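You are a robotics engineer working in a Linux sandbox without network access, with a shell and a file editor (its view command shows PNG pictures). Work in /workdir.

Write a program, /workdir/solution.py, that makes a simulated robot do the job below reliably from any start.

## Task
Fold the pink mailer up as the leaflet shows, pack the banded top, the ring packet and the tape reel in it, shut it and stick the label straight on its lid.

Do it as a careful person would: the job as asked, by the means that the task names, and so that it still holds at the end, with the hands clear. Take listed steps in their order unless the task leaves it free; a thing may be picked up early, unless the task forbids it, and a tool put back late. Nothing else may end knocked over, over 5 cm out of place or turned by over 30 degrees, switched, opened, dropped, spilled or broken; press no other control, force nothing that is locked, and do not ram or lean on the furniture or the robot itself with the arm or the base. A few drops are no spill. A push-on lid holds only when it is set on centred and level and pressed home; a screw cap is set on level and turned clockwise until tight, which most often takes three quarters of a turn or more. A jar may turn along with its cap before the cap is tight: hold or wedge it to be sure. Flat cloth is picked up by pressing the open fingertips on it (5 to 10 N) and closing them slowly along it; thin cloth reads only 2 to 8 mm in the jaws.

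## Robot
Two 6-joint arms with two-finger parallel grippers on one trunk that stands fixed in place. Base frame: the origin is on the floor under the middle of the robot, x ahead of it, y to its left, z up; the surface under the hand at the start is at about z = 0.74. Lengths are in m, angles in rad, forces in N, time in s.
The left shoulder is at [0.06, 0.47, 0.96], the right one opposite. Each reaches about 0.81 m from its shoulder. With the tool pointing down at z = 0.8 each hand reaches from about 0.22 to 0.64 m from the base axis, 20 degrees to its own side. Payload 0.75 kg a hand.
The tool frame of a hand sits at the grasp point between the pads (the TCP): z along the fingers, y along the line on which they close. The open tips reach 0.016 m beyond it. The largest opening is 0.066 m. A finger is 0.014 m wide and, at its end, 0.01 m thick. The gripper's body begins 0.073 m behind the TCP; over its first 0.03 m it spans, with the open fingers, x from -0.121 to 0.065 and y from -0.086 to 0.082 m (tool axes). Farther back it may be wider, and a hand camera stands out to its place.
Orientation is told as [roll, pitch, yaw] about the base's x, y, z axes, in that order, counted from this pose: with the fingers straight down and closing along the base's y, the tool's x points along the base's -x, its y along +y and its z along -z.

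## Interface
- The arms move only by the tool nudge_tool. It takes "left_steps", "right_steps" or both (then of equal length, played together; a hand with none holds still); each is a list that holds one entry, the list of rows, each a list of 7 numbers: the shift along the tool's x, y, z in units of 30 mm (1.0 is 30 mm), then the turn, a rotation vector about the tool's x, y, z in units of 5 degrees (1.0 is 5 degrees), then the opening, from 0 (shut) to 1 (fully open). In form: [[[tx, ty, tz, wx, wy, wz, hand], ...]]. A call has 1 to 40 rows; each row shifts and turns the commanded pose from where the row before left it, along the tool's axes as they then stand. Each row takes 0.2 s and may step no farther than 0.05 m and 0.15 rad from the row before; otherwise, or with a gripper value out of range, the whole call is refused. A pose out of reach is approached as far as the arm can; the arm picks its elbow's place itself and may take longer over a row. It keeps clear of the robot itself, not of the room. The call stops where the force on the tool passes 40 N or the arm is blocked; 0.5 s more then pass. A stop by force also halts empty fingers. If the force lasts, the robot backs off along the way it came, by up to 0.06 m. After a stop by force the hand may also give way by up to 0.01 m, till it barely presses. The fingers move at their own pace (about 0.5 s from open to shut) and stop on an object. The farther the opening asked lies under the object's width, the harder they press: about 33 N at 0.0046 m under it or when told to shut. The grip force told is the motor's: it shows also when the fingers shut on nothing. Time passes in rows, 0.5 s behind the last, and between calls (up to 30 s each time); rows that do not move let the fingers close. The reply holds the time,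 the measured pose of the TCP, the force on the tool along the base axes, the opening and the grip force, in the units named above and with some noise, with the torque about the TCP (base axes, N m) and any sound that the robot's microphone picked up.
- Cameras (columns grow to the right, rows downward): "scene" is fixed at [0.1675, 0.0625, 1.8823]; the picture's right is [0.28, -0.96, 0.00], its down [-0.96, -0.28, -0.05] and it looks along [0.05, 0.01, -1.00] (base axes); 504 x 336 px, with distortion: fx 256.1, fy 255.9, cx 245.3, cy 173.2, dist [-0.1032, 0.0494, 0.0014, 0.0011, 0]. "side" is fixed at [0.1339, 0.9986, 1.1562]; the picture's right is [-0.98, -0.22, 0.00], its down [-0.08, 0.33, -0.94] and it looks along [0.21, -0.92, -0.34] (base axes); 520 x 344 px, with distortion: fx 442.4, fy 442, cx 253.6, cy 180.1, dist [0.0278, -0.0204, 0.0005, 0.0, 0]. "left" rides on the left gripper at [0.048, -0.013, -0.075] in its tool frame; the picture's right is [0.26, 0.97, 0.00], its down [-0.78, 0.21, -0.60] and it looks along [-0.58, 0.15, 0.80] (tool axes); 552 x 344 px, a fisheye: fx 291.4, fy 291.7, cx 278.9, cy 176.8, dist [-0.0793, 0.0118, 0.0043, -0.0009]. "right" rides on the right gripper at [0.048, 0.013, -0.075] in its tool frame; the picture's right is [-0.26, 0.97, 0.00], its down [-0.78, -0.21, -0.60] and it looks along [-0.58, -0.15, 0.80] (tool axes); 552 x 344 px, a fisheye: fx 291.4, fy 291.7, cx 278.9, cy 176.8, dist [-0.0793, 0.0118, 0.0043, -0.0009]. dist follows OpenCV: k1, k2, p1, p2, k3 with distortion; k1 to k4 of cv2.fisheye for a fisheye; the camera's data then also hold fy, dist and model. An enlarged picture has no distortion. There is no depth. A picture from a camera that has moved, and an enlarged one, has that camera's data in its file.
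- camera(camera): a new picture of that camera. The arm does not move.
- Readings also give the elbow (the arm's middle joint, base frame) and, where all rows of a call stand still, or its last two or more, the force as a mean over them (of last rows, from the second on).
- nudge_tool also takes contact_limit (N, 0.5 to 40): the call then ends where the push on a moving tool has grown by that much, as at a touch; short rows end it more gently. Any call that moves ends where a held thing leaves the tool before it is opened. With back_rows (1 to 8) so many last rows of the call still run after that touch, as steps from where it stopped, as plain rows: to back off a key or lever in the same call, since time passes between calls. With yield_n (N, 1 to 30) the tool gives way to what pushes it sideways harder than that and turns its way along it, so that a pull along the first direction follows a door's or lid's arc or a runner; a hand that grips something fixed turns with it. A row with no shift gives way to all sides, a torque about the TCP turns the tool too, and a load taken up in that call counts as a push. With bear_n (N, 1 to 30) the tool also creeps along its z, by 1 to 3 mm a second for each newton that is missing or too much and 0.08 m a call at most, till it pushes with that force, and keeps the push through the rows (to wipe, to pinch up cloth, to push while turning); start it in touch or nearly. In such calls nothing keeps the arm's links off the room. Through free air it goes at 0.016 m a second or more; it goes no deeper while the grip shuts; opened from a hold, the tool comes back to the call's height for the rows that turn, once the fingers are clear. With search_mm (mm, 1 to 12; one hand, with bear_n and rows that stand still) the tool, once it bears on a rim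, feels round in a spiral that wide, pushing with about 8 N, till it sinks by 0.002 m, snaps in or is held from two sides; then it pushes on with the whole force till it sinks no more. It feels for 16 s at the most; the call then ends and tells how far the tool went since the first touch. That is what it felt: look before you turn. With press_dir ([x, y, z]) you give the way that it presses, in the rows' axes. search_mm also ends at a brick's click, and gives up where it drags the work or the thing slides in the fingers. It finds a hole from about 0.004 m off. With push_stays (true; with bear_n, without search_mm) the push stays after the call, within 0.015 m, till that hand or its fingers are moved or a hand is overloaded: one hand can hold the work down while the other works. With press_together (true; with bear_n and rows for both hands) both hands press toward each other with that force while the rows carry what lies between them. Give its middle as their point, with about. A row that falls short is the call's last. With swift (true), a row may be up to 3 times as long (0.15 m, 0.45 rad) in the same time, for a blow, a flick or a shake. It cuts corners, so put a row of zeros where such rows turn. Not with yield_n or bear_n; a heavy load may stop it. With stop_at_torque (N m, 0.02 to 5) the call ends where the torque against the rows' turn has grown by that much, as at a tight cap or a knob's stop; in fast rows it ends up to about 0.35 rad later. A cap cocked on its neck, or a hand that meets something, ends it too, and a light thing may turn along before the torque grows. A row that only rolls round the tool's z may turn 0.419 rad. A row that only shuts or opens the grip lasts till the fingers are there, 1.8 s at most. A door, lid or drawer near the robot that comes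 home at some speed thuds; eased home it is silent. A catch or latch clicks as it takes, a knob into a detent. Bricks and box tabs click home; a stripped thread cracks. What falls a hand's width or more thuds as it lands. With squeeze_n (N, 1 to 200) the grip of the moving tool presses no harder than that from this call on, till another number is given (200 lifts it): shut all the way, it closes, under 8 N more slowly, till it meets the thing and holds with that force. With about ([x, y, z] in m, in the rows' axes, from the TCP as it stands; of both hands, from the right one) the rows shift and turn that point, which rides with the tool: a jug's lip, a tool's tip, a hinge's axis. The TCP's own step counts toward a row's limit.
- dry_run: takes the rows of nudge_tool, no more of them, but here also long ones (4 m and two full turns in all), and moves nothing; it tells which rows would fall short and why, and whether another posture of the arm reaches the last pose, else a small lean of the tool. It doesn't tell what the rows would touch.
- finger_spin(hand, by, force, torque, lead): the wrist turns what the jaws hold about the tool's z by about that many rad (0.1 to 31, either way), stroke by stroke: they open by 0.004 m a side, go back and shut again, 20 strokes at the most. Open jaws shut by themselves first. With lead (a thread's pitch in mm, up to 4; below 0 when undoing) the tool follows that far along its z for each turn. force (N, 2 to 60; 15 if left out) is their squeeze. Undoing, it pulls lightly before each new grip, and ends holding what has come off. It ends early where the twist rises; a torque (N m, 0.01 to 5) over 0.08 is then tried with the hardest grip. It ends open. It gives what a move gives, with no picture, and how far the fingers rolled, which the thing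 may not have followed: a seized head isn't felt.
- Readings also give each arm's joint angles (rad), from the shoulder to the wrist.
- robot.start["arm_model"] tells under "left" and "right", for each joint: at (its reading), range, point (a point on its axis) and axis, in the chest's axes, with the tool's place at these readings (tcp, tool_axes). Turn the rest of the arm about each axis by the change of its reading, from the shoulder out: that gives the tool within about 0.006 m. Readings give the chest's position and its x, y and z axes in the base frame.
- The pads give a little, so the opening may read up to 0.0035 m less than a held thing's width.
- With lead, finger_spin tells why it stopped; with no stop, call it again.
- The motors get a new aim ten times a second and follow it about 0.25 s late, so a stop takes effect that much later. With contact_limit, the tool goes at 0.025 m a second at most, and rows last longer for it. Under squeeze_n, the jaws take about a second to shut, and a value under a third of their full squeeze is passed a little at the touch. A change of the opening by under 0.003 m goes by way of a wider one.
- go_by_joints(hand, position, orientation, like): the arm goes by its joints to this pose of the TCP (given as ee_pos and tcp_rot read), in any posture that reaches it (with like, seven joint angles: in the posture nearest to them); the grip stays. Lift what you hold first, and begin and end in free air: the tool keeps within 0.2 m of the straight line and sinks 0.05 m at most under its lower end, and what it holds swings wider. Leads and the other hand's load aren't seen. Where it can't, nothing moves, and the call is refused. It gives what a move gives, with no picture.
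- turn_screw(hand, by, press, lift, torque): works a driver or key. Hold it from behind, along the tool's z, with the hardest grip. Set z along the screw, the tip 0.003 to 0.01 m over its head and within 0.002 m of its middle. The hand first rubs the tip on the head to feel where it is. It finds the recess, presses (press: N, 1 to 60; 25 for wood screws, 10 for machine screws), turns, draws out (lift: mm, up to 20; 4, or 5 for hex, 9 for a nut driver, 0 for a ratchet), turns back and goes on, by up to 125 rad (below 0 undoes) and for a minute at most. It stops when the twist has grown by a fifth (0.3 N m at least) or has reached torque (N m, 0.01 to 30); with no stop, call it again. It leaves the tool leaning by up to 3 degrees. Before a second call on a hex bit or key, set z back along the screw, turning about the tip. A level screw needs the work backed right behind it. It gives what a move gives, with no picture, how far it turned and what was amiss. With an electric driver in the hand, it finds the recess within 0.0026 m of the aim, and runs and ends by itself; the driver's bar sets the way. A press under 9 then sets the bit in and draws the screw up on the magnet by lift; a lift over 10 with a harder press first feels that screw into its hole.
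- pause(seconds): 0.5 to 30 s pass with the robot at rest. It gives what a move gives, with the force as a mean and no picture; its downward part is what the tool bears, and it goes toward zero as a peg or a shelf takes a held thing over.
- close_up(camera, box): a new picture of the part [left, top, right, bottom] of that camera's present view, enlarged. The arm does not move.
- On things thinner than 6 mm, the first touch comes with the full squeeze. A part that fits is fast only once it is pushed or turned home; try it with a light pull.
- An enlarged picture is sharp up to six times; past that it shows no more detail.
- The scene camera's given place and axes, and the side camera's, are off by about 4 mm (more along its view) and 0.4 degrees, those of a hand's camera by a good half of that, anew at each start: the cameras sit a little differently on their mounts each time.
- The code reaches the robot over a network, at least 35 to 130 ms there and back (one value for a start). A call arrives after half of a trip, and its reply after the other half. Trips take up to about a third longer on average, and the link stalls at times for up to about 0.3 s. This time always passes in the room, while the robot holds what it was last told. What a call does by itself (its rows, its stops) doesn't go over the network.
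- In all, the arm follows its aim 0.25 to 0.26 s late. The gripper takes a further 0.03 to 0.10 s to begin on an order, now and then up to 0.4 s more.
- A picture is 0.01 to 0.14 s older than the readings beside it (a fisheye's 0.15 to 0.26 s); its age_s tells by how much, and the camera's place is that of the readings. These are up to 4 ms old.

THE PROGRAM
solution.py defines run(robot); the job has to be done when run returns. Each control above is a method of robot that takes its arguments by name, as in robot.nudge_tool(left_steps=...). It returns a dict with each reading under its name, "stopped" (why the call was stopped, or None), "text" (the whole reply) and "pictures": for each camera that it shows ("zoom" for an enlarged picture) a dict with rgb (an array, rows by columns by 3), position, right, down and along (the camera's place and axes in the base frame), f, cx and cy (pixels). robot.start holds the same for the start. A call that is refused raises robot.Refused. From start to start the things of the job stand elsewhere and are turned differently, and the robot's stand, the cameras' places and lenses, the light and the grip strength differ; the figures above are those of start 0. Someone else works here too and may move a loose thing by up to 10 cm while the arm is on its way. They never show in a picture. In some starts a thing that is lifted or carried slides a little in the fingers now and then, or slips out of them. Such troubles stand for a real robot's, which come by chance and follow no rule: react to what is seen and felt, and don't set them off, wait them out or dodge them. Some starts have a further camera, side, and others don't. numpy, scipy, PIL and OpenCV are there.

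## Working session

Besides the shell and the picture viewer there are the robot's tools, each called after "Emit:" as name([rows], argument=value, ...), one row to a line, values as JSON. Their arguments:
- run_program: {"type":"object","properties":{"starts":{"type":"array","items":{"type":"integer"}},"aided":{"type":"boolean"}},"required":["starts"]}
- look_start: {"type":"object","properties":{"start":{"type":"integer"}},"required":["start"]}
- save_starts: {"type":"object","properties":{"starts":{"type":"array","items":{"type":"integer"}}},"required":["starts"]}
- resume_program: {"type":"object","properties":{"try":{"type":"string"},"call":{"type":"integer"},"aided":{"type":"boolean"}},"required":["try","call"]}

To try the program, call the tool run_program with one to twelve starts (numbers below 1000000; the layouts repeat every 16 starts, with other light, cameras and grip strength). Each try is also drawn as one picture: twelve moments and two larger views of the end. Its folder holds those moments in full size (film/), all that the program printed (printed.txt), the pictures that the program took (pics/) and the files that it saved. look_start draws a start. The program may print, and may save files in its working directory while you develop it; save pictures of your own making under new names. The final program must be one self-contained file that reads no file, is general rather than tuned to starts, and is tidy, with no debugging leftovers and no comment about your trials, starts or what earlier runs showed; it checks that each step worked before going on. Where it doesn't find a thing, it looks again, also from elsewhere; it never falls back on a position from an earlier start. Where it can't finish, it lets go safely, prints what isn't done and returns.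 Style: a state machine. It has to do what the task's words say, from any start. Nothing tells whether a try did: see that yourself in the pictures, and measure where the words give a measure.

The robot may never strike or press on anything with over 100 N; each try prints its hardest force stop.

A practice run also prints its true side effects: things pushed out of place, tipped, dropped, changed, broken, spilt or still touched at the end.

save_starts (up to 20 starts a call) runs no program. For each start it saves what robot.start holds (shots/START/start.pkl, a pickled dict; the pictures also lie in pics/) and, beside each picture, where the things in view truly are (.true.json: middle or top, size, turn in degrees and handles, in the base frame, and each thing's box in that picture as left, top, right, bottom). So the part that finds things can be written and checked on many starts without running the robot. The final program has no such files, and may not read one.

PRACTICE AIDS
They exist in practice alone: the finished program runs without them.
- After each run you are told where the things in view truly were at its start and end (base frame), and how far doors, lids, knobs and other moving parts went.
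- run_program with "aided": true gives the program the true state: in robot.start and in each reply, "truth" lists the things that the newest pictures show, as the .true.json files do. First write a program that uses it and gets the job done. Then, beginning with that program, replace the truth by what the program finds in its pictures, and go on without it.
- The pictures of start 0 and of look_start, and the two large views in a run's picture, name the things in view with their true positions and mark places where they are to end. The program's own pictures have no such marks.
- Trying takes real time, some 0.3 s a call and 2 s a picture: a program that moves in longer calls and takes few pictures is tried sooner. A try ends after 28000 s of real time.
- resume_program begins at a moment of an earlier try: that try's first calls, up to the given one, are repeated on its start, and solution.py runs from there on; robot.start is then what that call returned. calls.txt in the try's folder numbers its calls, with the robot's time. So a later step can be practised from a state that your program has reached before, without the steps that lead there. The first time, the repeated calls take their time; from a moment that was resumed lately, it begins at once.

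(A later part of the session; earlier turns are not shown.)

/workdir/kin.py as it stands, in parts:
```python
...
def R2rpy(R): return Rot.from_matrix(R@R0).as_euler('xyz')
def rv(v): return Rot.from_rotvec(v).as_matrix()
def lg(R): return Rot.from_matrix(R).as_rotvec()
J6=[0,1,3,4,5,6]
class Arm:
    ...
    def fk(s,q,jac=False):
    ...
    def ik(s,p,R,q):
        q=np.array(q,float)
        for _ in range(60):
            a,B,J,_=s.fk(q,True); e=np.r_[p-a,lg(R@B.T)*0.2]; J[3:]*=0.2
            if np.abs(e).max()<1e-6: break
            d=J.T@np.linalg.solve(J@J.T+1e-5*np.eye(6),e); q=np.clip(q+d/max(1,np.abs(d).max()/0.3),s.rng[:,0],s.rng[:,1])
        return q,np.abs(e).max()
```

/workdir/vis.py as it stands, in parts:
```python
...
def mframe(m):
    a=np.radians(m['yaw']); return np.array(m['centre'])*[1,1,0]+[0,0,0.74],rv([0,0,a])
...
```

```bash
cd /workdir; cat > an3.py <<'EOF'
from vis import *
np.set_printoptions(precision=1,suppress=True,linewidth=220,formatter={'float':lambda x:f'{x:6.1f}'})
out=pickle.load(open('cal.pkl','rb'))
def grav(A,q):
    p,R,J,P=A.fk(q,True); ax=J[3:].T
    ms=[(0.8,(P[1]+P[2])/2,1),(0.7,P[3],2),(0.3,P[4],3),(0.9,p-R[:,2]*0.11-R[:,0]*0.01,5)]
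    return np.array([sum(np.cross(c-P[i],[0,0,-9.81*m])@ax[i] for m,c,k in ms if i<=k) for i in range(6)])
for D in out:
    st,log=pickle.load(open(D+'/log.pkl','rb'))
    m=[t for t in st['truth'] if t['name']=='pink mailer'][0]; c,M=mframe(m)
    for h in ('right','left'):
        A=Arm(st,h); L=[];qp=None
        for o in out[D]:
            if o[0]!=h: continue
            _,p,R,r,R1,t1,R2,t2,res,n,C=o
            q0=np.array(r[h+'_joint angles'])[J6]
            pt,Rt=A.fk(q0)
            d=np.sign(q0-qp) if qp is not None else np.zeros(6); qp=q0
            if n>100 and res<0.17: L.append((q0,pt,Rt,R1,t1,R2,t2,np.linalg.cholesky(np.linalg.inv(C+np.diag([0.001**2]*3+[0.0003**2]*3))).T,grav(A,q0),d))
        for mode in (0,1,2,3):
            def f(x,raw=False):
                E=[]
                for q,pt,Rt,R1,t1,R2,t2,W,g,d in L:
                    dq=x[:6]+(mode in(1,3))*x[12:18]*g+(mode>=2)*x[18:24]*np.tanh(g/0.05)*[0,0,0,1,1,1]+(mode==3)*x[27:33]*d
                    p2,Rt2=A.fk(q+dq)
                    Rc=Rt2@rv(x[6:9])@Rt.T@R1; tc=p2+Rt2@(Rt.T@(t1-pt)+x[9:12])
                    Q=rv([0,0,x[24]]); Ro=Q@R2; to=Q@(t2-c)+c+[x[25],x[26],0]
                    e=np.r_[lg(Ro@Rc.T),to-tc]
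                    if raw:
                        lever=pt+Rt[:,2]*0.016-t1; E.append(np.r_[np.degrees(e[:3]),(e[3:]+np.cross(e[:3],lever))*1000])
                    else: E.append(W@e)
                if raw: return np.array(E)
                return np.r_[np.ravel(E),x[:6]/0.05,x[6:9]/0.005,x[9:12]/0.003,x[12:18]/0.01,x[18:24]/0.01,x[24]/0.005,x[25:27]/0.0005,x[27:]/0.005]
            r=least_squares(f,np.zeros(33),x_scale=0.01,loss='soft_l1')
            print(D[9:],h,mode,'rms',np.round(np.sqrt((f(r.x,True)**2).mean(0)),2).tolist(),'off',r.x[:6]*1000,'cam',r.x[6:12]*1000)
            if mode==3: print('      comp',r.x[12:18]*1000,'gsign',r.x[21:24]*1000,'dir',r.x[27:]*1000)
EOF
time python3 an3.py
```

```text
start5 right 0 rms [0.06, 0.07, 0.08, 0.31, 0.46, 0.35] off [  -3.9    3.0   -2.2    4.7    8.1   36.1] cam [  -3.0   -2.4    0.2    2.7    1.2   -4.1]
start5 right 1 rms [0.06, 0.07, 0.07, 0.29, 0.47, 0.31] off [  -3.9    8.3   -9.8    4.6    8.4   35.6] cam [  -3.2   -2.2    0.2    2.7    1.2   -4.2]
start5 right 2 rms [0.06, 0.07, 0.07, 0.31, 0.45, 0.36] off [  -4.0    3.3   -2.5    4.7    9.7   35.9] cam [  -3.0   -2.3    0.2    2.7    1.2   -4.1]
start5 right 3 rms [0.07, 0.07, 0.07, 0.28, 0.44, 0.33] off [  -3.9    8.5   -9.9    4.6    9.8   35.9] cam [  -3.1   -2.2    0.2    2.8    1.2   -4.4]
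      comp [   0.0   -0.4    1.4   -0.7   -0.6   -0.0] gsign [  -0.2   -1.6    1.2] dir [  -0.1   -0.1    0.0   -0.2    0.1    0.1]
start5 left 0 rms [0.1, 0.08, 0.05, 0.33, 0.59, 0.31] off [  14.3   -1.0   -4.2   32.8  -51.2   42.6] cam [   2.1    1.7   -0.4    0.9   -0.0   -0.2]
start5 left 1 rms [0.1, 0.08, 0.05, 0.32, 0.59, 0.32] off [  14.0   -1.2   -4.5   33.1  -50.9   41.9] cam [   2.1    1.6   -0.4    1.0   -0.1   -0.3]
start5 left 2 rms [0.1, 0.08, 0.05, 0.33, 0.59, 0.31] off [  14.3   -0.7   -4.5   33.0  -50.6   42.1] cam [   2.0    1.8   -0.4    0.9   -0.0   -0.3]
start5 left 3 rms [0.1, 0.07, 0.05, 0.33, 0.59, 0.3] off [  13.9    0.8   -5.6   33.2  -50.7   42.1] cam [   2.0    1.8   -0.4    0.9   -0.1   -0.2]
      comp [  -0.0   -0.3    0.5    0.6   -2.2    0.4] gsign [   0.0   -0.2    0.1] dir [   0.2    0.5    0.2   -0.1    0.1    0.1]
start9 right 0 rms [0.12, 0.11, 0.08, 0.4, 0.66, 0.53] off [  12.9    3.0   -7.6   -7.8  -22.3  -50.4] cam [   2.9   -1.8   -0.5    2.7    0.3    1.9]
start9 right 1 rms [0.12, 0.11, 0.07, 0.41, 0.64, 0.49] off [  12.7    4.4  -13.6   -7.8  -22.5  -50.8] cam [   2.7   -2.1   -0.5    2.6    0.2    2.3]
start9 right 2 rms [0.11, 0.11, 0.07, 0.41, 0.68, 0.53] off [  12.7    2.0   -6.6   -7.7  -22.1  -50.6] cam [   2.8   -2.1   -0.5    2.6    0.3    2.1]
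start9 right 3 rms [0.12, 0.12, 0.07, 0.4, 0.63, 0.49] off [  12.7    4.3  -13.3   -7.7  -22.2  -50.8] cam [   2.7   -2.1   -0.5    2.7    0.3    2.2]
      comp [   0.0   -0.3    1.6    1.9   -0.4    0.1] gsign [   0.1   -0.2    1.0] dir [  -0.0   -0.0   -0.1   -0.3   -0.1    0.2]
start9 left 0 rms [0.13, 0.12, 0.14, 0.51, 0.75, 0.9] off [  15.8   -6.0   12.7  -28.4  -42.0   -6.2] cam [  -1.0   -2.0   -0.0    0.6    0.4   -0.1]
start9 left 1 rms [0.11, 0.12, 0.13, 0.49, 0.73, 0.87] off [  16.1   -5.9   11.8  -28.4  -42.8   -5.7] cam [  -0.6   -2.1   -0.0    0.7    0.5    0.1]
start9 left 2 rms [0.13, 0.1, 0.12, 0.5, 0.77, 0.9] off [  15.1   -4.9   11.0  -26.7  -39.8   -8.1] cam [  -1.1   -2.5   -0.0    0.9    0.3   -0.1]
start9 left 3 rms [0.12, 0.13, 0.12, 0.53, 0.72, 0.74] off [  15.7   -6.8   12.3  -27.4  -39.1   -8.0] cam [  -0.8   -2.0    0.0    0.8    0.4   -0.1]
      comp [   0.0    0.2   -0.3    8.3   14.7    0.1] gsign [  -0.3   -4.3    3.6] dir [   0.0   -0.7   -0.8    0.2   -0.5    0.5]
start12 right 0 rms [0.08, 0.1, 0.09, 0.36, 0.55, 0.47] off [ -13.2    0.5    2.6    4.4   26.3   20.6] cam [  -0.1   -3.8    0.1   -0.9   -0.2    0.2]
start12 right 1 rms [0.07, 0.1, 0.09, 0.35, 0.54, 0.43] off [ -12.5    9.1   -6.2    4.1   27.4   20.3] cam [  -0.5   -3.9    0.1   -0.8   -0.2   -0.2]
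start12 right 2 rms [0.08, 0.1, 0.09, 0.37, 0.54, 0.47] off [ -13.5    0.2    3.1    4.6   26.5   20.3] cam [  -0.2   -4.0    0.1   -0.8   -0.2    0.2]
start12 right 3 rms [0.07, 0.1, 0.09, 0.34, 0.51, 0.4] off [ -12.3    9.5   -5.7    4.1   27.2   20.5] cam [  -0.5   -3.9    0.1   -0.8   -0.2   -0.4]
      comp [  -0.0   -0.7    1.2   -1.4   -2.9   -0.0] gsign [   0.3   -0.1    0.9] dir [  -0.2   -0.4   -0.6    0.1   -0.4    0.3]
start12 left 0 rms [0.09, 0.12, 0.13, 0.46, 0.45, 0.4] off [   4.5   -0.4    0.9  -12.9   -0.1   13.4] cam [  -3.8   -3.2   -0.2   -1.0    1.2    6.7]
start12 left 1 rms [0.09, 0.12, 0.13, 0.46, 0.44, 0.4] off [   4.5    1.3   -1.3  -12.8   -0.4   13.5] cam [  -3.9   -3.3   -0.2   -1.0    1.2    6.7]
start12 left 2 rms [0.09, 0.12, 0.13, 0.46, 0.45, 0.4] off [   4.5   -0.5    0.8  -12.8    0.0   13.4] cam [  -3.8   -3.3   -0.2   -1.0    1.2    6.7]
start12 left 3 rms [0.09, 0.11, 0.13, 0.45, 0.43, 0.39] off [   4.8    4.0   -4.4  -13.2   -0.5   13.4] cam [  -3.7   -3.2   -0.2   -1.1    1.1    6.4]
      comp [  -0.0   -0.4    0.9    1.0    2.2    0.7] gsign [  -0.4   -0.1    1.2] dir [  -0.5    0.0   -0.1   -0.4   -0.2   -0.0]
real	0m49.149s
user	0m48.824s
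sys	0m0.515s
```

```bash
cd /workdir; cat > an4.py <<'EOF'
from vis import *
np.set_printoptions(precision=1,suppress=True,linewidth=220,formatter={'float':lambda x:f'{x:6.1f}'})
def grav(A,q):
    p,R,J,P=A.fk(q,True); ax=J[3:].T
    ms=[(0.8,(P[1]+P[2])/2,1),(0.7,P[3],2),(0.3,P[4],3),(0.9,p-R[:,2]*0.11-R[:,0]*0.01,5)]
    return np.array([sum(np.cross(c-P[i],[0,0,-9.81*m])@ax[i] for m,c,k in ms if i<=k) for i in range(6)])
for D in ['runs/006_start5','runs/006_start9','runs/006_start12']:
    st,log=pickle.load(open(D+'/log.pkl','rb'))
    for h in ('right','left'):
        A=Arm(st,h); prev=None; X=[]
        for hh,p,R,r,pr in log:
            if hh!=h: continue
            q=np.array(r[h+'_joint angles'])[J6]
            qc,_=A.ik(p,R,q)
            if prev is not None:
                pm=prev[0]*0.25+p*0.75; Rm=R@rv(lg(R.T@prev[1])*0.25); qm,_=A.ik(pm,Rm,q)
                X.append((q-qc,qc-qm,grav(A,q)))
            prev=(p,R)
        X=np.array(X); s=''
        for i in range(6):
            k=np.abs(X[:,1,i])>0.02
            B=np.c_[np.sign(X[k,1,i]),X[k,2,i] if i else np.ones(k.sum())]
            c=np.linalg.lstsq(B,X[k,0,i]*1000,rcond=None)[0]
            s+=' | w%5.1f g%5.1f r%4.1f'%(-c[0],c[1],np.std(X[k,0,i]*1000-B@c))
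        print(D[9:],h,s)
print(X[:,2].mean(0),X[:,2].std(0))
print(A.pt,A.tcp)
st=pickle.load(open('shots/0/start.pkl','rb'))
np.set_printoptions(precision=4,formatter=None)
for s in range(4):
  st=pickle.load(open(f'shots/{s}/start.pkl','rb'))
  for h in ('left','right'):
    A=Arm(st,h); p,R,J,P=A.fk(np.zeros(6),True); print(h,(P-[0,0,0.96]).ravel(),p,R2rpy(R))
  print(J[3:].T.ravel())
EOF
python3 an4.py
```

```text
start5 right  | w  1.1 g -2.0 r 2.2 | w 15.3 g  2.3 r 4.3 | w  8.1 g  1.5 r 6.5 | w  4.1 g 15.8 r 3.9 | w  4.8 g -6.5 r 4.5 | w  5.1 g-31.4 r 4.9
start5 left  | w  2.5 g  0.9 r 2.3 | w 10.4 g  2.0 r 2.6 | w  4.7 g  1.1 r 4.3 | w 12.0 g 27.5 r32.7 | w  1.8 g 11.7 r 4.0 | w  6.0 g-510.7 r29.9
start9 right  | w  0.1 g -2.2 r 1.9 | w 14.3 g  2.4 r 5.2 | w  4.0 g  0.7 r10.9 | w  2.2 g 22.7 r 4.1 | w -0.4 g  6.7 r 6.0 | w  4.4 g 84.6 r 2.7
start9 left  | w  1.2 g  0.9 r 1.9 | w 13.9 g  2.2 r 2.1 | w  6.6 g  1.6 r 2.9 | w  1.6 g 11.8 r 8.5 | w  1.8 g  6.0 r 4.4 | w  1.2 g-63.4 r 6.8
start12 right  | w  2.3 g -1.8 r 1.4 | w 13.2 g  2.4 r 2.0 | w  6.9 g  1.1 r 2.6 | w  3.6 g  5.0 r 5.1 | w  3.1 g -2.9 r 3.4 | w  3.2 g-55.6 r 4.5
start12 left  | w  1.7 g  0.4 r 1.6 | w 13.2 g  2.1 r 1.5 | w  6.6 g  1.3 r 4.4 | w  7.0 g 19.9 r 9.4 | w  1.2 g  7.2 r 5.1 | w  3.3 g-207.4 r10.1
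[   0.0    8.8    4.4   -0.0    0.2    0.0] [   0.0    0.9    0.4    0.2    0.1    0.0]
[[   0.1    0.5    0.9]
 [   0.1    0.5    1.0]
 [   0.1    0.5    1.3]
 [   0.3    0.4    1.3]
 [   0.4    0.4    1.3]
 [   0.4    0.4    1.1]] [   0.4    0.4    1.1]
left [ 0.06    0.47   -0.0481  0.06    0.47   -0.0001  0.1195  0.47    0.2999  0.1195  0.47    0.4999  0.1195  0.4699  0.5999  0.1195  0.47    0.7046] [0.1194 0.47   1.7596] [3.1416 0.0008 3.1409]
right [ 0.06   -0.47   -0.0482  0.06   -0.47   -0.0001  0.1195 -0.47    0.2999  0.1196 -0.47    0.4999  0.1196 -0.47    0.6     0.1197 -0.47    0.7047] [ 0.1196 -0.47    1.7597] [ 3.1416  0.0007 -3.1409]
[ 0.      0.      1.     -0.      1.      0.     -0.      1.      0.      0.0001  0.0001  1.      0.      1.     -0.      0.0001  0.      1.    ]
left [ 0.0602  0.47   -0.0481  0.0602  0.47   -0.0001  0.1197  0.47    0.2999  0.1198  0.47    0.4999  0.1197  0.47    0.5999  0.1196  0.47    0.7047] [0.1196 0.47   1.7597] [-3.1416  0.0009  3.1409]
right [ 0.0602 -0.47   -0.0482  0.0602 -0.47   -0.0001  0.1197 -0.47    0.2999  0.1197 -0.47    0.4999  0.1198 -0.47    0.5999  0.1198 -0.47    0.7046] [ 0.1197 -0.4699  1.7597] [-3.1416  0.0009 -3.141 ]
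[ 0.      0.      1.     -0.      1.      0.     -0.      1.      0.     -0.0001 -0.      1.      0.0001  1.      0.     -0.      0.      1.    ]
left [ 0.06    0.47   -0.0481  0.06    0.47    0.      0.1195  0.47    0.3     0.1195  0.47    0.5     0.1194  0.47    0.6     0.1194  0.4701  0.7048] [0.1194 0.4701 1.7599] [-3.1415  0.0009  3.1407]
right [ 0.06   -0.47   -0.048   0.06   -0.47    0.      0.1196 -0.47    0.3     0.1196 -0.47    0.5     0.1196 -0.47    0.6     0.1195 -0.4699  0.7047] [ 0.1194 -0.47    1.7597] [-3.1416  0.0007 -3.1407]
[ 0.      0.      1.     -0.0001  1.      0.     -0.0001  1.      0.     -0.     -0.      1.     -0.0001  1.      0.      0.0001 -0.      1.    ]
left [ 0.0601  0.47   -0.0481  0.0601  0.47   -0.0001  0.1197  0.47    0.2999  0.1197  0.47    0.5     0.1198  0.4699  0.5999  0.1198  0.47    0.7046] [0.1197 0.47   1.7597] [3.1416 0.0009 3.1408]
right [ 0.0601 -0.47   -0.0482  0.0601 -0.47   -0.0001  0.1197 -0.47    0.2999  0.1196 -0.47    0.4998  0.1196 -0.47    0.5999  0.1196 -0.47    0.7047] [ 0.1196 -0.47    1.7596] [ 3.1415  0.0007 -3.1407]
[ 0.      0.      1.     -0.0001  1.      0.     -0.0001  1.     -0.      0.     -0.      1.     -0.0001  1.      0.0001  0.0001 -0.0001  1.    ]
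```

```bash
cd /workdir; mkdir -p src; cat > src/a_base.py <<'EOF'
import cv2
import numpy as np
from scipy.ndimage import map_coordinates
from scipy.optimize import least_squares
from scipy.spatial.transform import Rotation

MM = 0.001
TABLE = 0.74
HANDS = ("left", "right")
SIGN = {"left": -1, "right": 1}
EX, EY, EZ = np.eye(3)
DOWN = np.diag([-1.0, 1.0, -1.0])


class Trouble(Exception):
    """A step that could not be done."""


def vec(*x):
    return np.array(x, float)


def unit(v):
    v = np.asarray(v, float)
    return v / (np.linalg.norm(v, axis=-1, keepdims=True) + 1e-12)


def turn(v):
    return Rotation.from_rotvec(v).as_matrix()


def turn_of(R):
    return Rotation.from_matrix(R).as_rotvec()


def rot_y(a):
    c, s = np.cos(a), np.sin(a)
    return np.array([[c, 0, s], [0, 1, 0], [-s, 0, c]])


def rot_z(a):
    c, s = np.cos(a), np.sin(a)
    return np.array([[c, -s, 0], [s, c, 0], [0, 0, 1]])


def wrap(a, period=2 * np.pi):
    return (a + period / 2) % period - period / 2


def sind(a):
    return np.sin(np.radians(a))


def cosd(a):
    return np.cos(np.radians(a))


# ---------------------------------------------------------------- arms

class Arm:
    """Kinematics of one arm, with its joints' offsets, sag and friction. Poses are those of the fingertips."""

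    UPPER = vec(0.05955, 0, 0.3)
    FOREARM, TO_TCP, TO_TIP = 0.3, 0.1997, 0.2157
    LOW = vec(-3.05, -1.81, 0.04, -3.05, -1.83, -3.05)
    HIGH = vec(3.05, 1.22, 3.10, 3.05, 2.19, 3.05)
    STIFFNESS = vec(43, 110, 110, 10, 37, 10)

    def __init__(self, hand, start):
        self.hand, self.side = hand, SIGN[hand]
        self.shoulder = np.array(start["chest position"]) + vec(0.06, -0.47 * self.side, 0)
        self.mirror = vec(self.side, 1, 1, self.side, 1, self.side)
        self.offset = np.zeros(6)
        self.mount = np.zeros(6)
        self.play = vec(2.5, 13, 8, 4, 4, 4) * 1e-3
        self.bias = np.zeros(6)
        self.lean = np.zeros(6)
        self.force = np.zeros(3)
        self.grip = 1.0
        self.read(start)
        self.aim = self.q.copy()
        self.command = self.q.copy()

    def read(self, reply):
        self.reading = np.delete(reply[self.hand + "_joint angles"], 2)
        self.width = reply[self.hand + "_width"]
        self.load = np.array(reply[self.hand + "_force"])

    @property
    def q(self):
        return self.reading + self.offset

    def chain(self, q, length=TO_TIP):
        q = q * self.mirror
        R0 = rot_z(q[0])
        R1 = R0 @ rot_y(q[1])
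        elbow = self.shoulder + R1 @ self.UPPER
        R2 = R1 @ rot_y(q[2])
        wrist = elbow + R2[:, 2] * self.FOREARM
        R3 = R2 @ rot_z(q[3])
        R = R3 @ rot_y(q[4]) @ rot_z(q[5])
        points = np.array([self.shoulder, self.shoulder, elbow, wrist, wrist, wrist])
        axes = np.array([EZ, R0[:, 1], R0[:, 1], R2[:, 2], R3[:, 1], R[:, 2]]) * self.mirror[:, None]
        return wrist + R[:, 2] * length, R, points, axes

    def pose(self, q=None):
        return self.chain(self.q if q is None else q)[:2]

    def solve(self, p, R, near):
        """Joint angles for a pose, in the posture nearest to `near`; None if there are none."""
        w = p - R[:, 2] * self.TO_TIP - self.shoulder
        upper, d = np.linalg.norm(self.UPPER), np.linalg.norm(w)
        if not 0.1 < d < upper + self.FOREARM - 1e-4:
            return None
        crook = np.arctan2(self.UPPER[0], self.UPPER[2])
        bend = np.arccos((d * d - upper ** 2 - self.FOREARM ** 2) / (2 * upper * self.FOREARM))
        lift = np.arctan2(self.FOREARM * np.sin(bend), upper + self.FOREARM * np.cos(bend))
        q0, q1, q2 = np.arctan2(w[1], w[0]), np.arctan2(np.hypot(w[0], w[1]), w[2]) - lift - crook, bend + crook
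        W = (rot_z(q0) @ rot_y(q1 + q2)).T @ R
        q3, q4, q5 = np.arctan2(W[1, 2], W[0, 2]), np.arccos(np.clip(W[2, 2], -1, 1)), np.arctan2(W[2, 1], -W[2, 0])
        both = [vec(q0, q1, q2, q3, q4, q5) * self.mirror,
                vec(q0, q1, q2, wrap(q3 + np.pi), -q4, wrap(q5 + np.pi)) * self.mirror]
        q = min(both, key=lambda x: np.abs(x - near).sum())
        return q if (q > self.LOW).all() and (q < self.HIGH).all() else None

    def give(self, q, force):
        """By how much the joints yield to gravity, and how far they must be overdriven to push with `force`."""
        p, R, points, axes = self.chain(q)
        masses = ((0.8, (points[1] + points[2]) / 2, 1), (0.7, (points[2] + 2 * points[3]) / 3, 2),
                  (0.3, points[3], 3), (0.9, p - 0.126 * R[:, 2] - 0.01 * R[:, 0], 5))
        torque = np.zeros(6)
        for mass, centre, last in masses:
            torque[:last + 1] += (np.cross(centre - points, -9.81 * mass * EZ) * axes).sum(1)[:last + 1]
        sag = torque * vec(0, 2.2, 1.6, 15, 4, 0) * 1e-3
        return sag, (np.cross(p - points, force) * axes).sum(1) / self.STIFFNESS

    def row_to(self, q, grip, force):
        """The row that brings the joints to q, with sag and friction allowed for."""
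        self.lean = np.clip(self.lean + (q - self.aim) / 0.002, -1, 1)
        sag, push = self.give(q, force)
        command = q - self.offset - sag - self.bias + self.play * self.lean + push
        p0, R0 = self.chain(self.command, self.TO_TCP)[:2]
        p1, R1 = self.chain(command, self.TO_TCP)[:2]
        self.aim, self.command, self.grip, self.force = q, command, grip, force
        return [*(R0.T @ (p1 - p0) / 0.03), *(np.degrees(turn_of(R0.T @ R1)) / 5), float(grip)]


# ---------------------------------------------------------------- pictures

class View:
    """A picture with the place of its camera."""

    def __init__(self, picture):
        self.data = {k: v for k, v in picture.items() if k != "rgb"}
        self.rgb = picture["rgb"]
        u, _, vt = np.linalg.svd(np.array([picture["right"], picture["down"], picture["along"]]).T)
        self.R, self.t = u @ vt, np.array(picture["position"])
        self.told = self.R, self.t
        smooth = cv2.GaussianBlur(self.rgb.astype(np.float32), (0, 0), 0.7)
        self.light = smooth.mean(2)
        self.pink = (smooth[..., 0] - smooth[..., 1]) / (self.light + 20)

    def project(self, P, R=None, t=None):
        X = (np.asarray(P) - (self.t if t is None else t)) @ (self.R if R is None else R)
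        d, k = self.data, self.data.get("dist")
        if d.get("model") == "fisheye":
            r = np.hypot(X[..., 0], X[..., 1]) + 1e-12
            a = np.minimum(np.arctan2(r, X[..., 2]), 1.4)
            s = a * (1 + k[0] * a ** 2 + k[1] * a ** 4 + k[2] * a ** 6 + k[3] * a ** 8) / r
            x, y = X[..., 0] * s, X[..., 1] * s
        else:
            z = np.maximum(X[..., 2], 1e-3)
            x, y = X[..., 0] / z, X[..., 1] / z
            if d.get("model") == "radial":
                r2 = x * x + y * y
                s = 1 + k[0] * r2 + k[1] * r2 ** 2 + k[4] * r2 ** 3
                x, y = (x * s + 2 * k[2] * x * y + k[3] * (r2 + 2 * x * x),
                        y * s + k[2] * (r2 + 2 * y * y) + 2 * k[3] * x * y)
        return np.stack([d["f"] * x + d["cx"], d.get("fy", d["f"]) * y + d["cy"]], -1)

    def inside(self, q, margin=2):
        h, w = self.light.shape
        return (q[..., 0] > margin) & (q[..., 0] < w - 1 - margin) & (q[..., 1] > margin) & (q[..., 1] < h - 1 - margin)

    @staticmethod
    def sample(image, q):
        return map_coordinates(image, [q[..., 1], q[..., 0]], order=1, mode="nearest")

    def pink_edges(self, q, normal, reach):
        """For each pixel q: how far along its normal the pink ends, and whether it does."""
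        s, k = np.arange(-reach - 2.5, reach + 2.51, 0.5), 5
        xy = q[:, None] + normal[:, None] * s[None, :, None]
        pink, light = self.sample(self.pink, xy), self.sample(self.light, xy)
        drop = (pink[:, :-2 * k] - pink[:, 2 * k:]) * (light[:, 2 * k:] > 70) * (light[:, :-2 * k] > 60)
        first, rows = np.argmax(drop - 0.0005 * np.abs(s[k:-k]), 1), np.arange(len(q))
        step = (pink * (light + 20))[rows[:, None], first[:, None] + np.arange(2 * k + 1)]
        share = np.clip((step - step[:, -1:]) / (step[:, :1] - step[:, -1:] + 1e-6), 0, 1).sum(1)
        return s[first] + 0.5 * (share - 0.5), self.inside(xy).all(1) & (drop[rows, first] > 0.1)

    def match_outline(self, P, N, reach):
        """Which points P of a flat outline with normals N show as an edge, with the edge's pixels and normals."""
        q = self.project(P)
        along = self.project(P + np.cross(N, EZ) * MM) - q
        normal = unit(np.stack([along[:, 1], -along[:, 0]], 1))
        normal *= np.sign((normal * (self.project(P + N * MM) - q)).sum(1))[:, None]
        shift, seen = self.pink_edges(q, normal, reach)
        seen &= (P - self.t) @ self.R[:, 2] > 0.03
        return seen, (q + normal * shift[:, None])[seen], normal[seen]


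# ---------------------------------------------------------------- the flat blank
# The mailer's frame: u to its right, v to its back, w up, in mm from the middle of the floor's underside.

CARD = 2.7
BLANK_HALF = [
    [(0, -110.6), (5.6, -112.2), (9.5, -115.8), (11, -121.3), (80, -121.3)],
    [(81, -119.4), (99.2, -118.1), (124, -103.8), (124, -55.8), (120, -51.5)],
    [(125, -50.4), (156.3, -50.4)], [(157, -46.3), (232.8, -43), (232.8, -11)],
    [(232.8, 11), (232.8, 43), (157, 46.3)], [(156.3, 50.4), (125, 50.4)],
    [(120, 52), (124, 56.5), (124, 104), (99.4, 118.5), (82, 119.6)],
    [(76, 125), (82, 125.7), (93, 129.3), (103.4, 134.7), (113.8, 142), (125, 152.4), (135.2, 164.2), (135.2, 187),
     (73, 210)],
    [(67, 219), (67, 262), (65.3, 269.8), (60.5, 277), (53.5, 281.6), (45.5, 283.3), (0, 283.3)]]


def blank_outline(step=4):
    P, N = [], []
    for line in BLANK_HALF:
        for a, b in zip(np.array(line), np.array(line[1:])):
            n, d = max(1, int(np.linalg.norm(b - a) / step)), unit(b - a)
            for t in (np.arange(n) + 0.5) / n:
                u, v = a + (b - a) * t
                P += [(u, v, CARD), (-u, v, CARD)]
                N += [(d[1], -d[0], 0), (-d[1], -d[0], 0)]
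    return np.array(P), np.array(N)


class Place:
    """Where the mailer stands: the middle of its floor, and its turn from square to the robot."""

    def __init__(self, x, y, yaw):
        self.x = vec(x, y, yaw)
        self.origin, self.R = vec(x, y, TABLE), rot_z(yaw - np.pi / 2)

    def at(self, P):
        return np.asarray(P, float) * MM @ self.R.T + self.origin

    def local(self, P):
        return (np.asarray(P) - self.origin) @ self.R / MM
EOF
cat > src/b_move.py <<'EOF'


# ---------------------------------------------------------------- moving and looking

def tool(azimuth, tilt, spin=0):
    """Tool axes in the mailer's frame, for a right hand. The hand leans by `tilt` degrees toward `azimuth`
    (0 is right, -90 the front); with no spin the fingers close level and the camera is underneath."""
    return rot_z(np.radians(azimuth)) @ rot_y(np.radians(tilt)) @ np.diag([1.0, -1, -1]) @ rot_z(np.radians(spin))


class Way:
    """A waypoint of the fingertips in the base frame. What is left out stays as it was."""

    def __init__(self, p=None, R=None, grip=None, force=None, speed=0.08, rows=1):
        self.p, self.R, self.grip, self.force, self.speed, self.rows = p, R, grip, force, speed, rows


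class Body:
    """Both arms and the cameras."""

    def __init__(self, robot):
        self.robot = robot
        self.arms = {h: Arm(h, robot.start) for h in HANDS}
        self.scene = View(robot.start["pictures"]["scene"])
        self.scene_error = np.zeros(6)
        self.reply = robot.start
        self.heard = ""

    def call(self, name, **arguments):
        reply = getattr(self.robot, name)(**arguments)
        if "left_joint angles" in reply:
            self.reply = reply
            for arm in self.arms.values():
                arm.read(reply)
        return reply

    def jump(self, hand, p, R, like=None):
        """Go through free air by the joints. This also ties the commanded pose to a known one."""
        arm = self.arms[hand]
        q = arm.solve(p, R, vec(1, 0.5, 1.5, 0, 1, 0) if like is None else like)
        if q is None:
            raise Trouble("the %s hand cannot reach a pose it needs" % hand)
        command = q - arm.offset - arm.give(q, np.zeros(3))[0]
        tcp, axes = arm.chain(command, arm.TO_TCP)[:2]
        self.call("go_by_joints", hand=hand, position=tcp.tolist(), like=np.insert(command, 2, 0).tolist(),
                  orientation=Rotation.from_matrix(axes @ DOWN).as_euler("xyz").tolist())
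        arm.command, arm.aim, arm.force, arm.bias = command, arm.q, np.zeros(3), np.zeros(6)
        arm.lean = np.clip((q - arm.q) / arm.play, -1, 1)

    def leg(self, arm, state, way):
        """A function giving (p, R, grip, force) part of the way to a waypoint, and how many rows it needs."""
        q, grip0, force0 = state
        p0, R0 = arm.pose(q)
        p1, R1 = p0 if way.p is None else way.p, R0 if way.R is None else way.R
        grip1, force1 = grip0 if way.grip is None else way.grip, force0 if way.force is None else way.force
        twist = turn_of(R0.T @ R1)
        rows = max(way.rows, np.linalg.norm(p1 - p0) / (0.2 * way.speed), np.linalg.norm(twist) / 0.09,
                   np.linalg.norm(force1 - force0) / 4)
        return (lambda t: (p0 + (p1 - p0) * t, R0 @ turn(twist * t), grip0 + (grip1 - grip0) * t,
                           force0 + (force1 - force0) * t)), int(np.ceil(rows - 1e-6))

    def plan(self, ways):
        """Joint angles, grips and forces, row by row, for lists of waypoints that the hands pass together."""
        state = {h: (self.arms[h].aim, self.arms[h].grip, self.arms[h].force) for h in ways}
        steps = {h: [] for h in ways}
        for i in range(max(map(len, ways.values()))):
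            legs = {h: self.leg(self.arms[h], state[h], w[i] if i < len(w) else Way()) for h, w in ways.items()}
            n = max(rows for _, rows in legs.values())
            for h, (part, _) in legs.items():
                for t in np.arange(1, n + 1) / n:
                    p, R, grip, force = part(t)
                    q = self.arms[h].solve(p, R, state[h][0])
                    if q is None or np.abs(q - state[h][0]).max() > 0.5:
                        raise Trouble("the %s hand cannot follow its path at waypoint %d" % (h, i))
                    state[h] = (q, grip, force)
                    steps[h].append(state[h])
        return steps

    def move(self, ways, **options):
        steps = self.plan(ways)
        for first in range(0, max(map(len, steps.values())), 40):
            rows = {h + "_steps": [[self.arms[h].row_to(*s) for s in steps[h][first:first + 40]]] for h in steps}
            reply = self.call("nudge_tool", **rows, **options)
            if reply["stopped"]:
                raise Trouble("a move was stopped: %s" % reply["stopped"])

    def error(self, hand):
        """How far the fingertips are from where they were sent."""
        arm = self.arms[hand]
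        return arm.pose()[0] - arm.pose(arm.aim)[0]

    def settle(self, *hands, within=0.8 * MM):
        """Work off what friction has left of the last move. Only for hands that touch nothing."""
        for _ in range(4):
            off = [h for h in hands if np.linalg.norm(self.error(h)) > within]
            if not off:
                return
            rows = {}
            for h in off:
                arm = self.arms[h]
                goal, miss = arm.aim, arm.q - arm.aim
                sliding = (miss * arm.lean < 0) & (np.abs(arm.lean) > 0.9)
                arm.bias += 0.7 * miss * sliding
                arm.aim = goal + miss * (np.abs(miss) > 0.0008)
                rows[h + "_steps"] = [[arm.row_to(goal, arm.grip, arm.force)]]
            self.call("nudge_tool", **rows)

    def picture(self, camera, box=None):
        if box is None:
            view = View(self.call("camera", camera=camera)["pictures"][camera])
        else:
            view = View(self.call("close_up", camera=camera, box=[int(round(x)) for x in box])["pictures"]["zoom"])
        view.camera = camera
        view.reading = self.arms[camera].reading if camera in self.arms else None
        self.correct(view)
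        return view

    def correct(self, view):
        """Put the camera of a view where it truly was."""
        R, t = view.told
        if view.camera in self.arms:
            arm = self.arms[view.camera]
            view.R, view.t = hand_camera(arm, view, arm.offset, arm.mount)
        elif view.camera == "scene":
            view.R, view.t = turn(self.scene_error[:3]) @ R, t + self.scene_error[3:]

    def from_above(self, points, margin=0.02):
        """An enlarged scene picture that holds these points."""
        q = self.scene.project(points)
        pad = margin * self.scene.data["f"] / np.linalg.norm(np.mean(points, 0) - self.scene.t)
        h, w = self.scene.light.shape
        low, high = np.maximum(q.min(0) - pad, 0), np.minimum(q.max(0) + pad, [w, h])
        return self.picture("scene", [*low, *high])


def hand_camera(arm, view, offset, mount):
    p0, R0 = arm.pose(view.reading)
    p1, R1 = arm.pose(view.reading + offset)
    return R1 @ turn(mount[:3]) @ R0.T @ view.told[0], p1 + R1 @ (R0.T @ (view.told[1] - p0) + mount[3:])


def find_blank(view):
    """The place of the flat blank, by laying its shape over the pink of a picture in all turns."""
    cell = 0.004
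    xs, ys = np.arange(-0.1, 0.85, cell), np.arange(-0.6, 0.6, cell)
    q = view.project(np.stack(np.meshgrid(xs, ys, [TABLE + CARD * MM], indexing="ij"), -1)[:, :, 0])
    pink = view.sample(view.pink, q)
    bright = view.inside(q) & (view.sample(view.light, q) > 75)
    level = np.median(pink[bright]) + 0.1
    score = np.where(bright, np.where(pink > level, 1.0, -1.0), 0).astype(np.float32)
    half = np.array([p for line in BLANK_HALF for p in line])
    shape = np.r_[half, half[::-1] * [-1, 1]]
    best = (-np.inf,)
    for yaw in np.radians(np.arange(-70, 71, 2)):
        pattern = np.zeros((161, 161), np.float32)
        corners = np.c_[shape, np.zeros(len(shape))] @ rot_z(yaw - np.pi / 2).T * MM / cell + 80
        cv2.fillPoly(pattern, [np.round(corners[:, 1::-1]).astype(np.int32)], 1)
        fit = cv2.filter2D(score, -1, pattern, borderType=cv2.BORDER_CONSTANT) / pattern.sum()
        i, j = np.unravel_index(fit.argmax(), fit.shape)
        best = max(best, (fit[i, j], xs[i], ys[j], yaw))
    return fit_blank(view, Place(*best[1:])) if best[0] > 0.5 else None


def fit_blank(view, place, reaches=(10, 5, 3)):
    P, N = blank_outline()
    for reach in reaches:
        seen, edge, normal = view.match_outline(place.at(P), N @ place.R.T, reach)
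        if seen.sum() < 60:
            return None
        fit = least_squares(lambda x: ((view.project(Place(*x).at(P[seen])) - edge) * normal).sum(1), place.x,
                            loss="cauchy", f_scale=reach / 8, x_scale=0.01)
        place = Place(*fit.x)
    return place


def locate_camera(view, place):
    """Move a view's camera to where the flat blank says it is; gives the weight matrix of that pose, or None."""
    P, N = blank_outline()
    P, N = place.at(P), N @ place.R.T
    for reach in (36, 24, 14, 8, 5, 4):
        seen, edge, normal = view.match_outline(P, N, reach)
        if seen.sum() < 40:
            return None

        def misfit(x):
            q = view.project(P[seen], turn(x[:3]) @ view.R, view.t + x[3:])
            return np.r_[((q - edge) * normal).sum(1), x[:3] * 3, x[3:] * 30]

        fit = least_squares(misfit, np.zeros(6), loss="soft_l1" if reach > 10 else "cauchy", f_scale=reach / 10,
                            x_scale=0.01)
        view.R, view.t = turn(fit.x[:3]) @ view.R, view.t + fit.x[3:]
    if (np.abs(fit.fun[:-6]) < 0.5).sum() < max(90, 0.75 * seen.sum()):
        return None
    spread = np.linalg.inv(fit.jac.T @ fit.jac) * 0.36 + np.diag([0.001 ** 2] * 3 + [0.0003 ** 2] * 3)
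    return np.linalg.cholesky(np.linalg.inv(spread)).T


def calibrate(body, place, views):
    """Fit the joints' offsets, the cameras' mounts and the blank's place to located hand pictures."""
    def misfit(x):
        true, out = Place(*(place.x + x[24:])), []
        spin = true.R @ place.R.T
        for view, weight in views:
            own = x[:12] if view.camera == "left" else x[12:24]
            R, t = hand_camera(body.arms[view.camera], view, own[:6], own[6:])
            out += list(weight @ np.r_[turn_of(spin @ view.R @ R.T), true.at(place.local(view.t)) - t])
        return np.r_[out, x / np.r_[np.tile([0.015, 0.006, 0.008, 0.04, 0.04, 0.04] + [0.003] * 6, 2), [0.01] * 3]]

    fit = least_squares(misfit, np.zeros(27), loss="soft_l1", x_scale=0.01)
    for arm, own in zip(body.arms.values(), (fit.x[:12], fit.x[12:24])):
        arm.aim = arm.aim + own[:6] - arm.offset
        arm.offset, arm.mount = own[:6], own[6:]
    return Place(*(place.x + fit.x[24:])), np.sqrt(np.mean(fit.fun[:-27] ** 2))
EOF
cat > src/c_job.py <<'EOF'


# ---------------------------------------------------------------- the job

class Job:
    def __init__(self, robot):
        self.body = Body(robot)
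        self.arms = self.body.arms
        self.place = None

    def way(self, hand, p=None, R=None, force=None, **rest):
        """A waypoint given in the mailer's frame as for the right hand; the left hand's is its mirror image."""
        mirror = np.diag([SIGN[hand], 1.0, 1.0])
        return Way(None if p is None else self.place.at(mirror @ p),
                   None if R is None else self.place.R @ mirror @ R @ np.diag([1.0, SIGN[hand], 1.0]),
                   force=None if force is None else self.place.R @ mirror @ force, **rest)

    def park(self, hand):
        self.body.jump(hand, vec(0.30, -0.42 * SIGN[hand], 1.03), DOWN)

    def survey(self):
        body = self.body
        for hand in HANDS:
            self.park(hand)
        rough = find_blank(body.picture("scene"))
        if rough is None:
            raise Trouble("the flat mailer was not found")
        above = body.from_above(rough.at(blank_outline()[0]))
        self.place = fit_blank(above, rough)
        views = []
        square = Place(self.place.x[0], self.place.x[1], 0)
        for hand in HANDS:
            s = SIGN[hand]
            for k, (u, v, w, azimuth, tilt, spin) in enumerate((
                    (80, -10, 150, -60, 20, 30), (40, 60, 110, -80, 35, 0), (50, -30, 80, -10, 40, 20), (90, 40, 100, 20, 30, 80),
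                    (110, 0, 140, -30, 10, -30), (70, -20, 90, -70, 30, -70), (30, 30, 130, -30, 35, -20))):
                mirror = np.diag([s, 1.0, 1.0])
                p, R = square.at([s * u, v, w]), square.R @ mirror @ tool(azimuth, tilt, spin) @ np.diag([1.0, s, 1.0])
                try:
                    if k == 0:
                        body.jump(hand, p, R)
                    body.move({hand: [Way(p, R, speed=0.12), Way(rows=2)]})
                except Trouble as e:
                    print(hand, k, e)
                    continue
                view = body.picture(hand)
                weight = locate_camera(view, self.place)
                print(hand, k, np.round(body.error(hand) / MM, 1), np.round((self.arms[hand].q - self.arms[hand].aim) * 1000), weight is not None)
                if weight is not None:
                    views.append((view, weight))
            self.park(hand)
        self.place, rms = calibrate(body, self.place, views)
        print("calibrated", rms, self.place.x, [(np.round(a.offset * 1000), np.round(a.mount * 1000, 1)) for a in self.arms.values()])
        P, N = blank_outline()
        P, N = self.place.at(P), N @ self.place.R.T
        for reach in (14, 6, 3):
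            seen, edge, normal = above.match_outline(P, N, reach)
            fit = least_squares(lambda x: np.r_[((above.project(P[seen], turn(x[:3]) @ above.told[0], above.told[1] + x[3:]) - edge) * normal).sum(1), x / 0.005],
                                body.scene_error, loss="soft_l1", f_scale=0.5, x_scale=0.01)
            body.scene_error = fit.x
            body.correct(above)
        body.scene.camera = "scene"
        body.correct(body.scene)
        print("scene", np.round(body.scene_error * 1000, 1))
EOF
cat > dev.py <<'EOF'
# development harness: loads src/*.py into one module, checkpoints, snapshots
import sys,types,glob,pickle,os,json
def load():
    m=types.ModuleType('job'); sys.modules['job']=m
    for f in sorted(glob.glob('/workdir/src/*.py')): exec(compile(open(f).read(),f,'exec'),m.__dict__)
    return m
J=load(); globals().update({k:v for k,v in J.__dict__.items() if not k.startswith('__')})
np.set_printoptions(precision=3,suppress=True,linewidth=200)
class Counted:
    def __init__(s,robot,n=0): s._r=robot; s.n=n; s.start=robot.start; s.Refused=robot.Refused; s.truth={}
    def __getattr__(s,k):
        f=getattr(s._r,k)
        def g(**a):
            s.n+=1
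            r=f(**a)
            for t in r.get('truth',[]): s.truth[t['name']]=dict(t,n=s.n)
            for l in r['text'].split('\n'):
                if 'sound' in l or 'heard' in l or 'short' in l: print('  [%d] %s'%(s.n,l))
            if r['stopped']: print('  [%d] STOP'%s.n,r['stopped'])
            return r
        return g
def ckpt(job,name):
    r=job.body.robot; job.body.robot=None
    pickle.dump((r.n,job),open(f'ck_{name}.pkl','wb')); job.body.robot=r
    print(f'== checkpoint {name}: call {r.n}, t={job.body.reply["time_s"]}')
def restore(robot,path):
    n,job=pickle.load(open(path,'rb')); job.body.robot=Counted(robot,n); return job
def find_ckpt(robot,name):
    # newest checkpoint of that name that matches the resumed state
    for f in sorted(glob.glob(f'/workdir/runs/*/ck_{name}.pkl'),key=os.path.getmtime,reverse=True):
        n,job=pickle.load(open(f,'rb'))
        if abs(job.body.reply['time_s']-robot.start['time_s'])<3 and np.abs(np.array(job.body.reply['right_joint angles']+job.body.reply['left_joint angles'])-(robot.start['right_joint angles']+robot.start['left_joint angles'])).max()<0.02:
            job.body.robot=Counted(robot,n); print('restored',f,n); return job
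    raise Exception('no checkpoint '+str(robot.start['time_s']))
SN=[0]
def snap(job,tag,cams=('side',),centre=(0,20,50),half=150,truth=True):
    b=job.body; SN[0]+=1
    for c in cams:
        if c=='side':
            if not hasattr(b,'side_view'): b.side_view=b.picture('side')
            v=b.side_view; P=job.place.at(centre); q=v.project(P); h=half*MM*v.data['f']/np.linalg.norm(P-v.t)
            v=b.picture('side',[max(0,q[0]-1.5*h),max(0,q[1]-h),min(519,q[0]+1.5*h),min(343,q[1]+h)])
        elif c=='scene': v=b.from_above(job.place.at(np.array(centre)+np.array([[1,1,0],[-1,1,0],[1,-1,0],[-1,-1,0]])*half*0.8))
        else: v=b.picture(c)
        cv2.imwrite(f's{SN[0]:02d}_{tag}_{c}.png',v.rgb[:,:,::-1]); 
        vv=View.__new__(View); vv.__dict__={k:x for k,x in v.__dict__.items() if k not in('light','pink')}
        pickle.dump((vv,job.place.x,{h:(a.q,a.width) for h,a in job.arms.items()},dict(b.robot.truth),b.robot.n),open(f's{SN[0]:02d}_{tag}_{c}.pkl','wb'))
    state(job,f'{SN[0]:02d} {tag}',len(cams) if truth else 0)
def state(job,tag,k=0):
    b=job.body; T=b.robot.truth; s=''
    if k:
        for n,t in sorted(T.items()):
            if t['n']>b.robot.n-k and 'now' in t: s+=' %s=%d'%(''.join(w[0] for w in n.split()[2:]).upper(),round(t['now']))
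        m=T.get('pink mailer')
        if m and m['n']>b.robot.n-k: s+=' | box %s yaw %.1f tilt %s'%(np.round(job.place.local(m['centre'])).astype(int),m['yaw']+90-np.degrees(job.place.x[2]),m['tilt'])
    print(f'[{b.robot.n}] {tag}:',' '.join('%s%s e%s F%s w%.0f'%(h[0].upper(),np.round(job.place.local(a.pose()[0])).astype(int),np.round(b.error(h)@job.place.R/MM).astype(int),np.round(a.load@job.place.R).astype(int),a.width/MM) for h,a in job.arms.items() if a.pose()[0][2]<1.0).replace('  ',' ').replace('  ',' '),s)
EOF
cat > solution.py <<'EOF'
import sys; sys.path.insert(0,'/workdir')
from dev import *
def run(robot):
    job=Job(Counted(robot)); job.survey(); ckpt(job,'cal')
    b=job.body; h='right'; a=job.arms[h]
    w=job.way(h,vec(40,0,60),tool(-20,25,0)); b.jump(h,w.p,w.R)
    b.move({h:[job.way(h,vec(40,0,10),tool(-20,25,0),grip=0)]}); state(job,'down'); b.settle(h); state(job,'settled')
    for z in (7,6,5,4,3,2,1,0,-2,-4,-8,-12,-16,-20,-25,-30):
        b.move({h:[job.way(h,vec(40,0,z))]}); print(z,np.round(job.place.local(a.pose()[0]),1),a.load,b.reply[h+'_moment'],np.round((a.reading-a.command)*1000))
    snap(job,'press',('side','right'),(40,0,10),50)
EOF
```

```text
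(no output)
```

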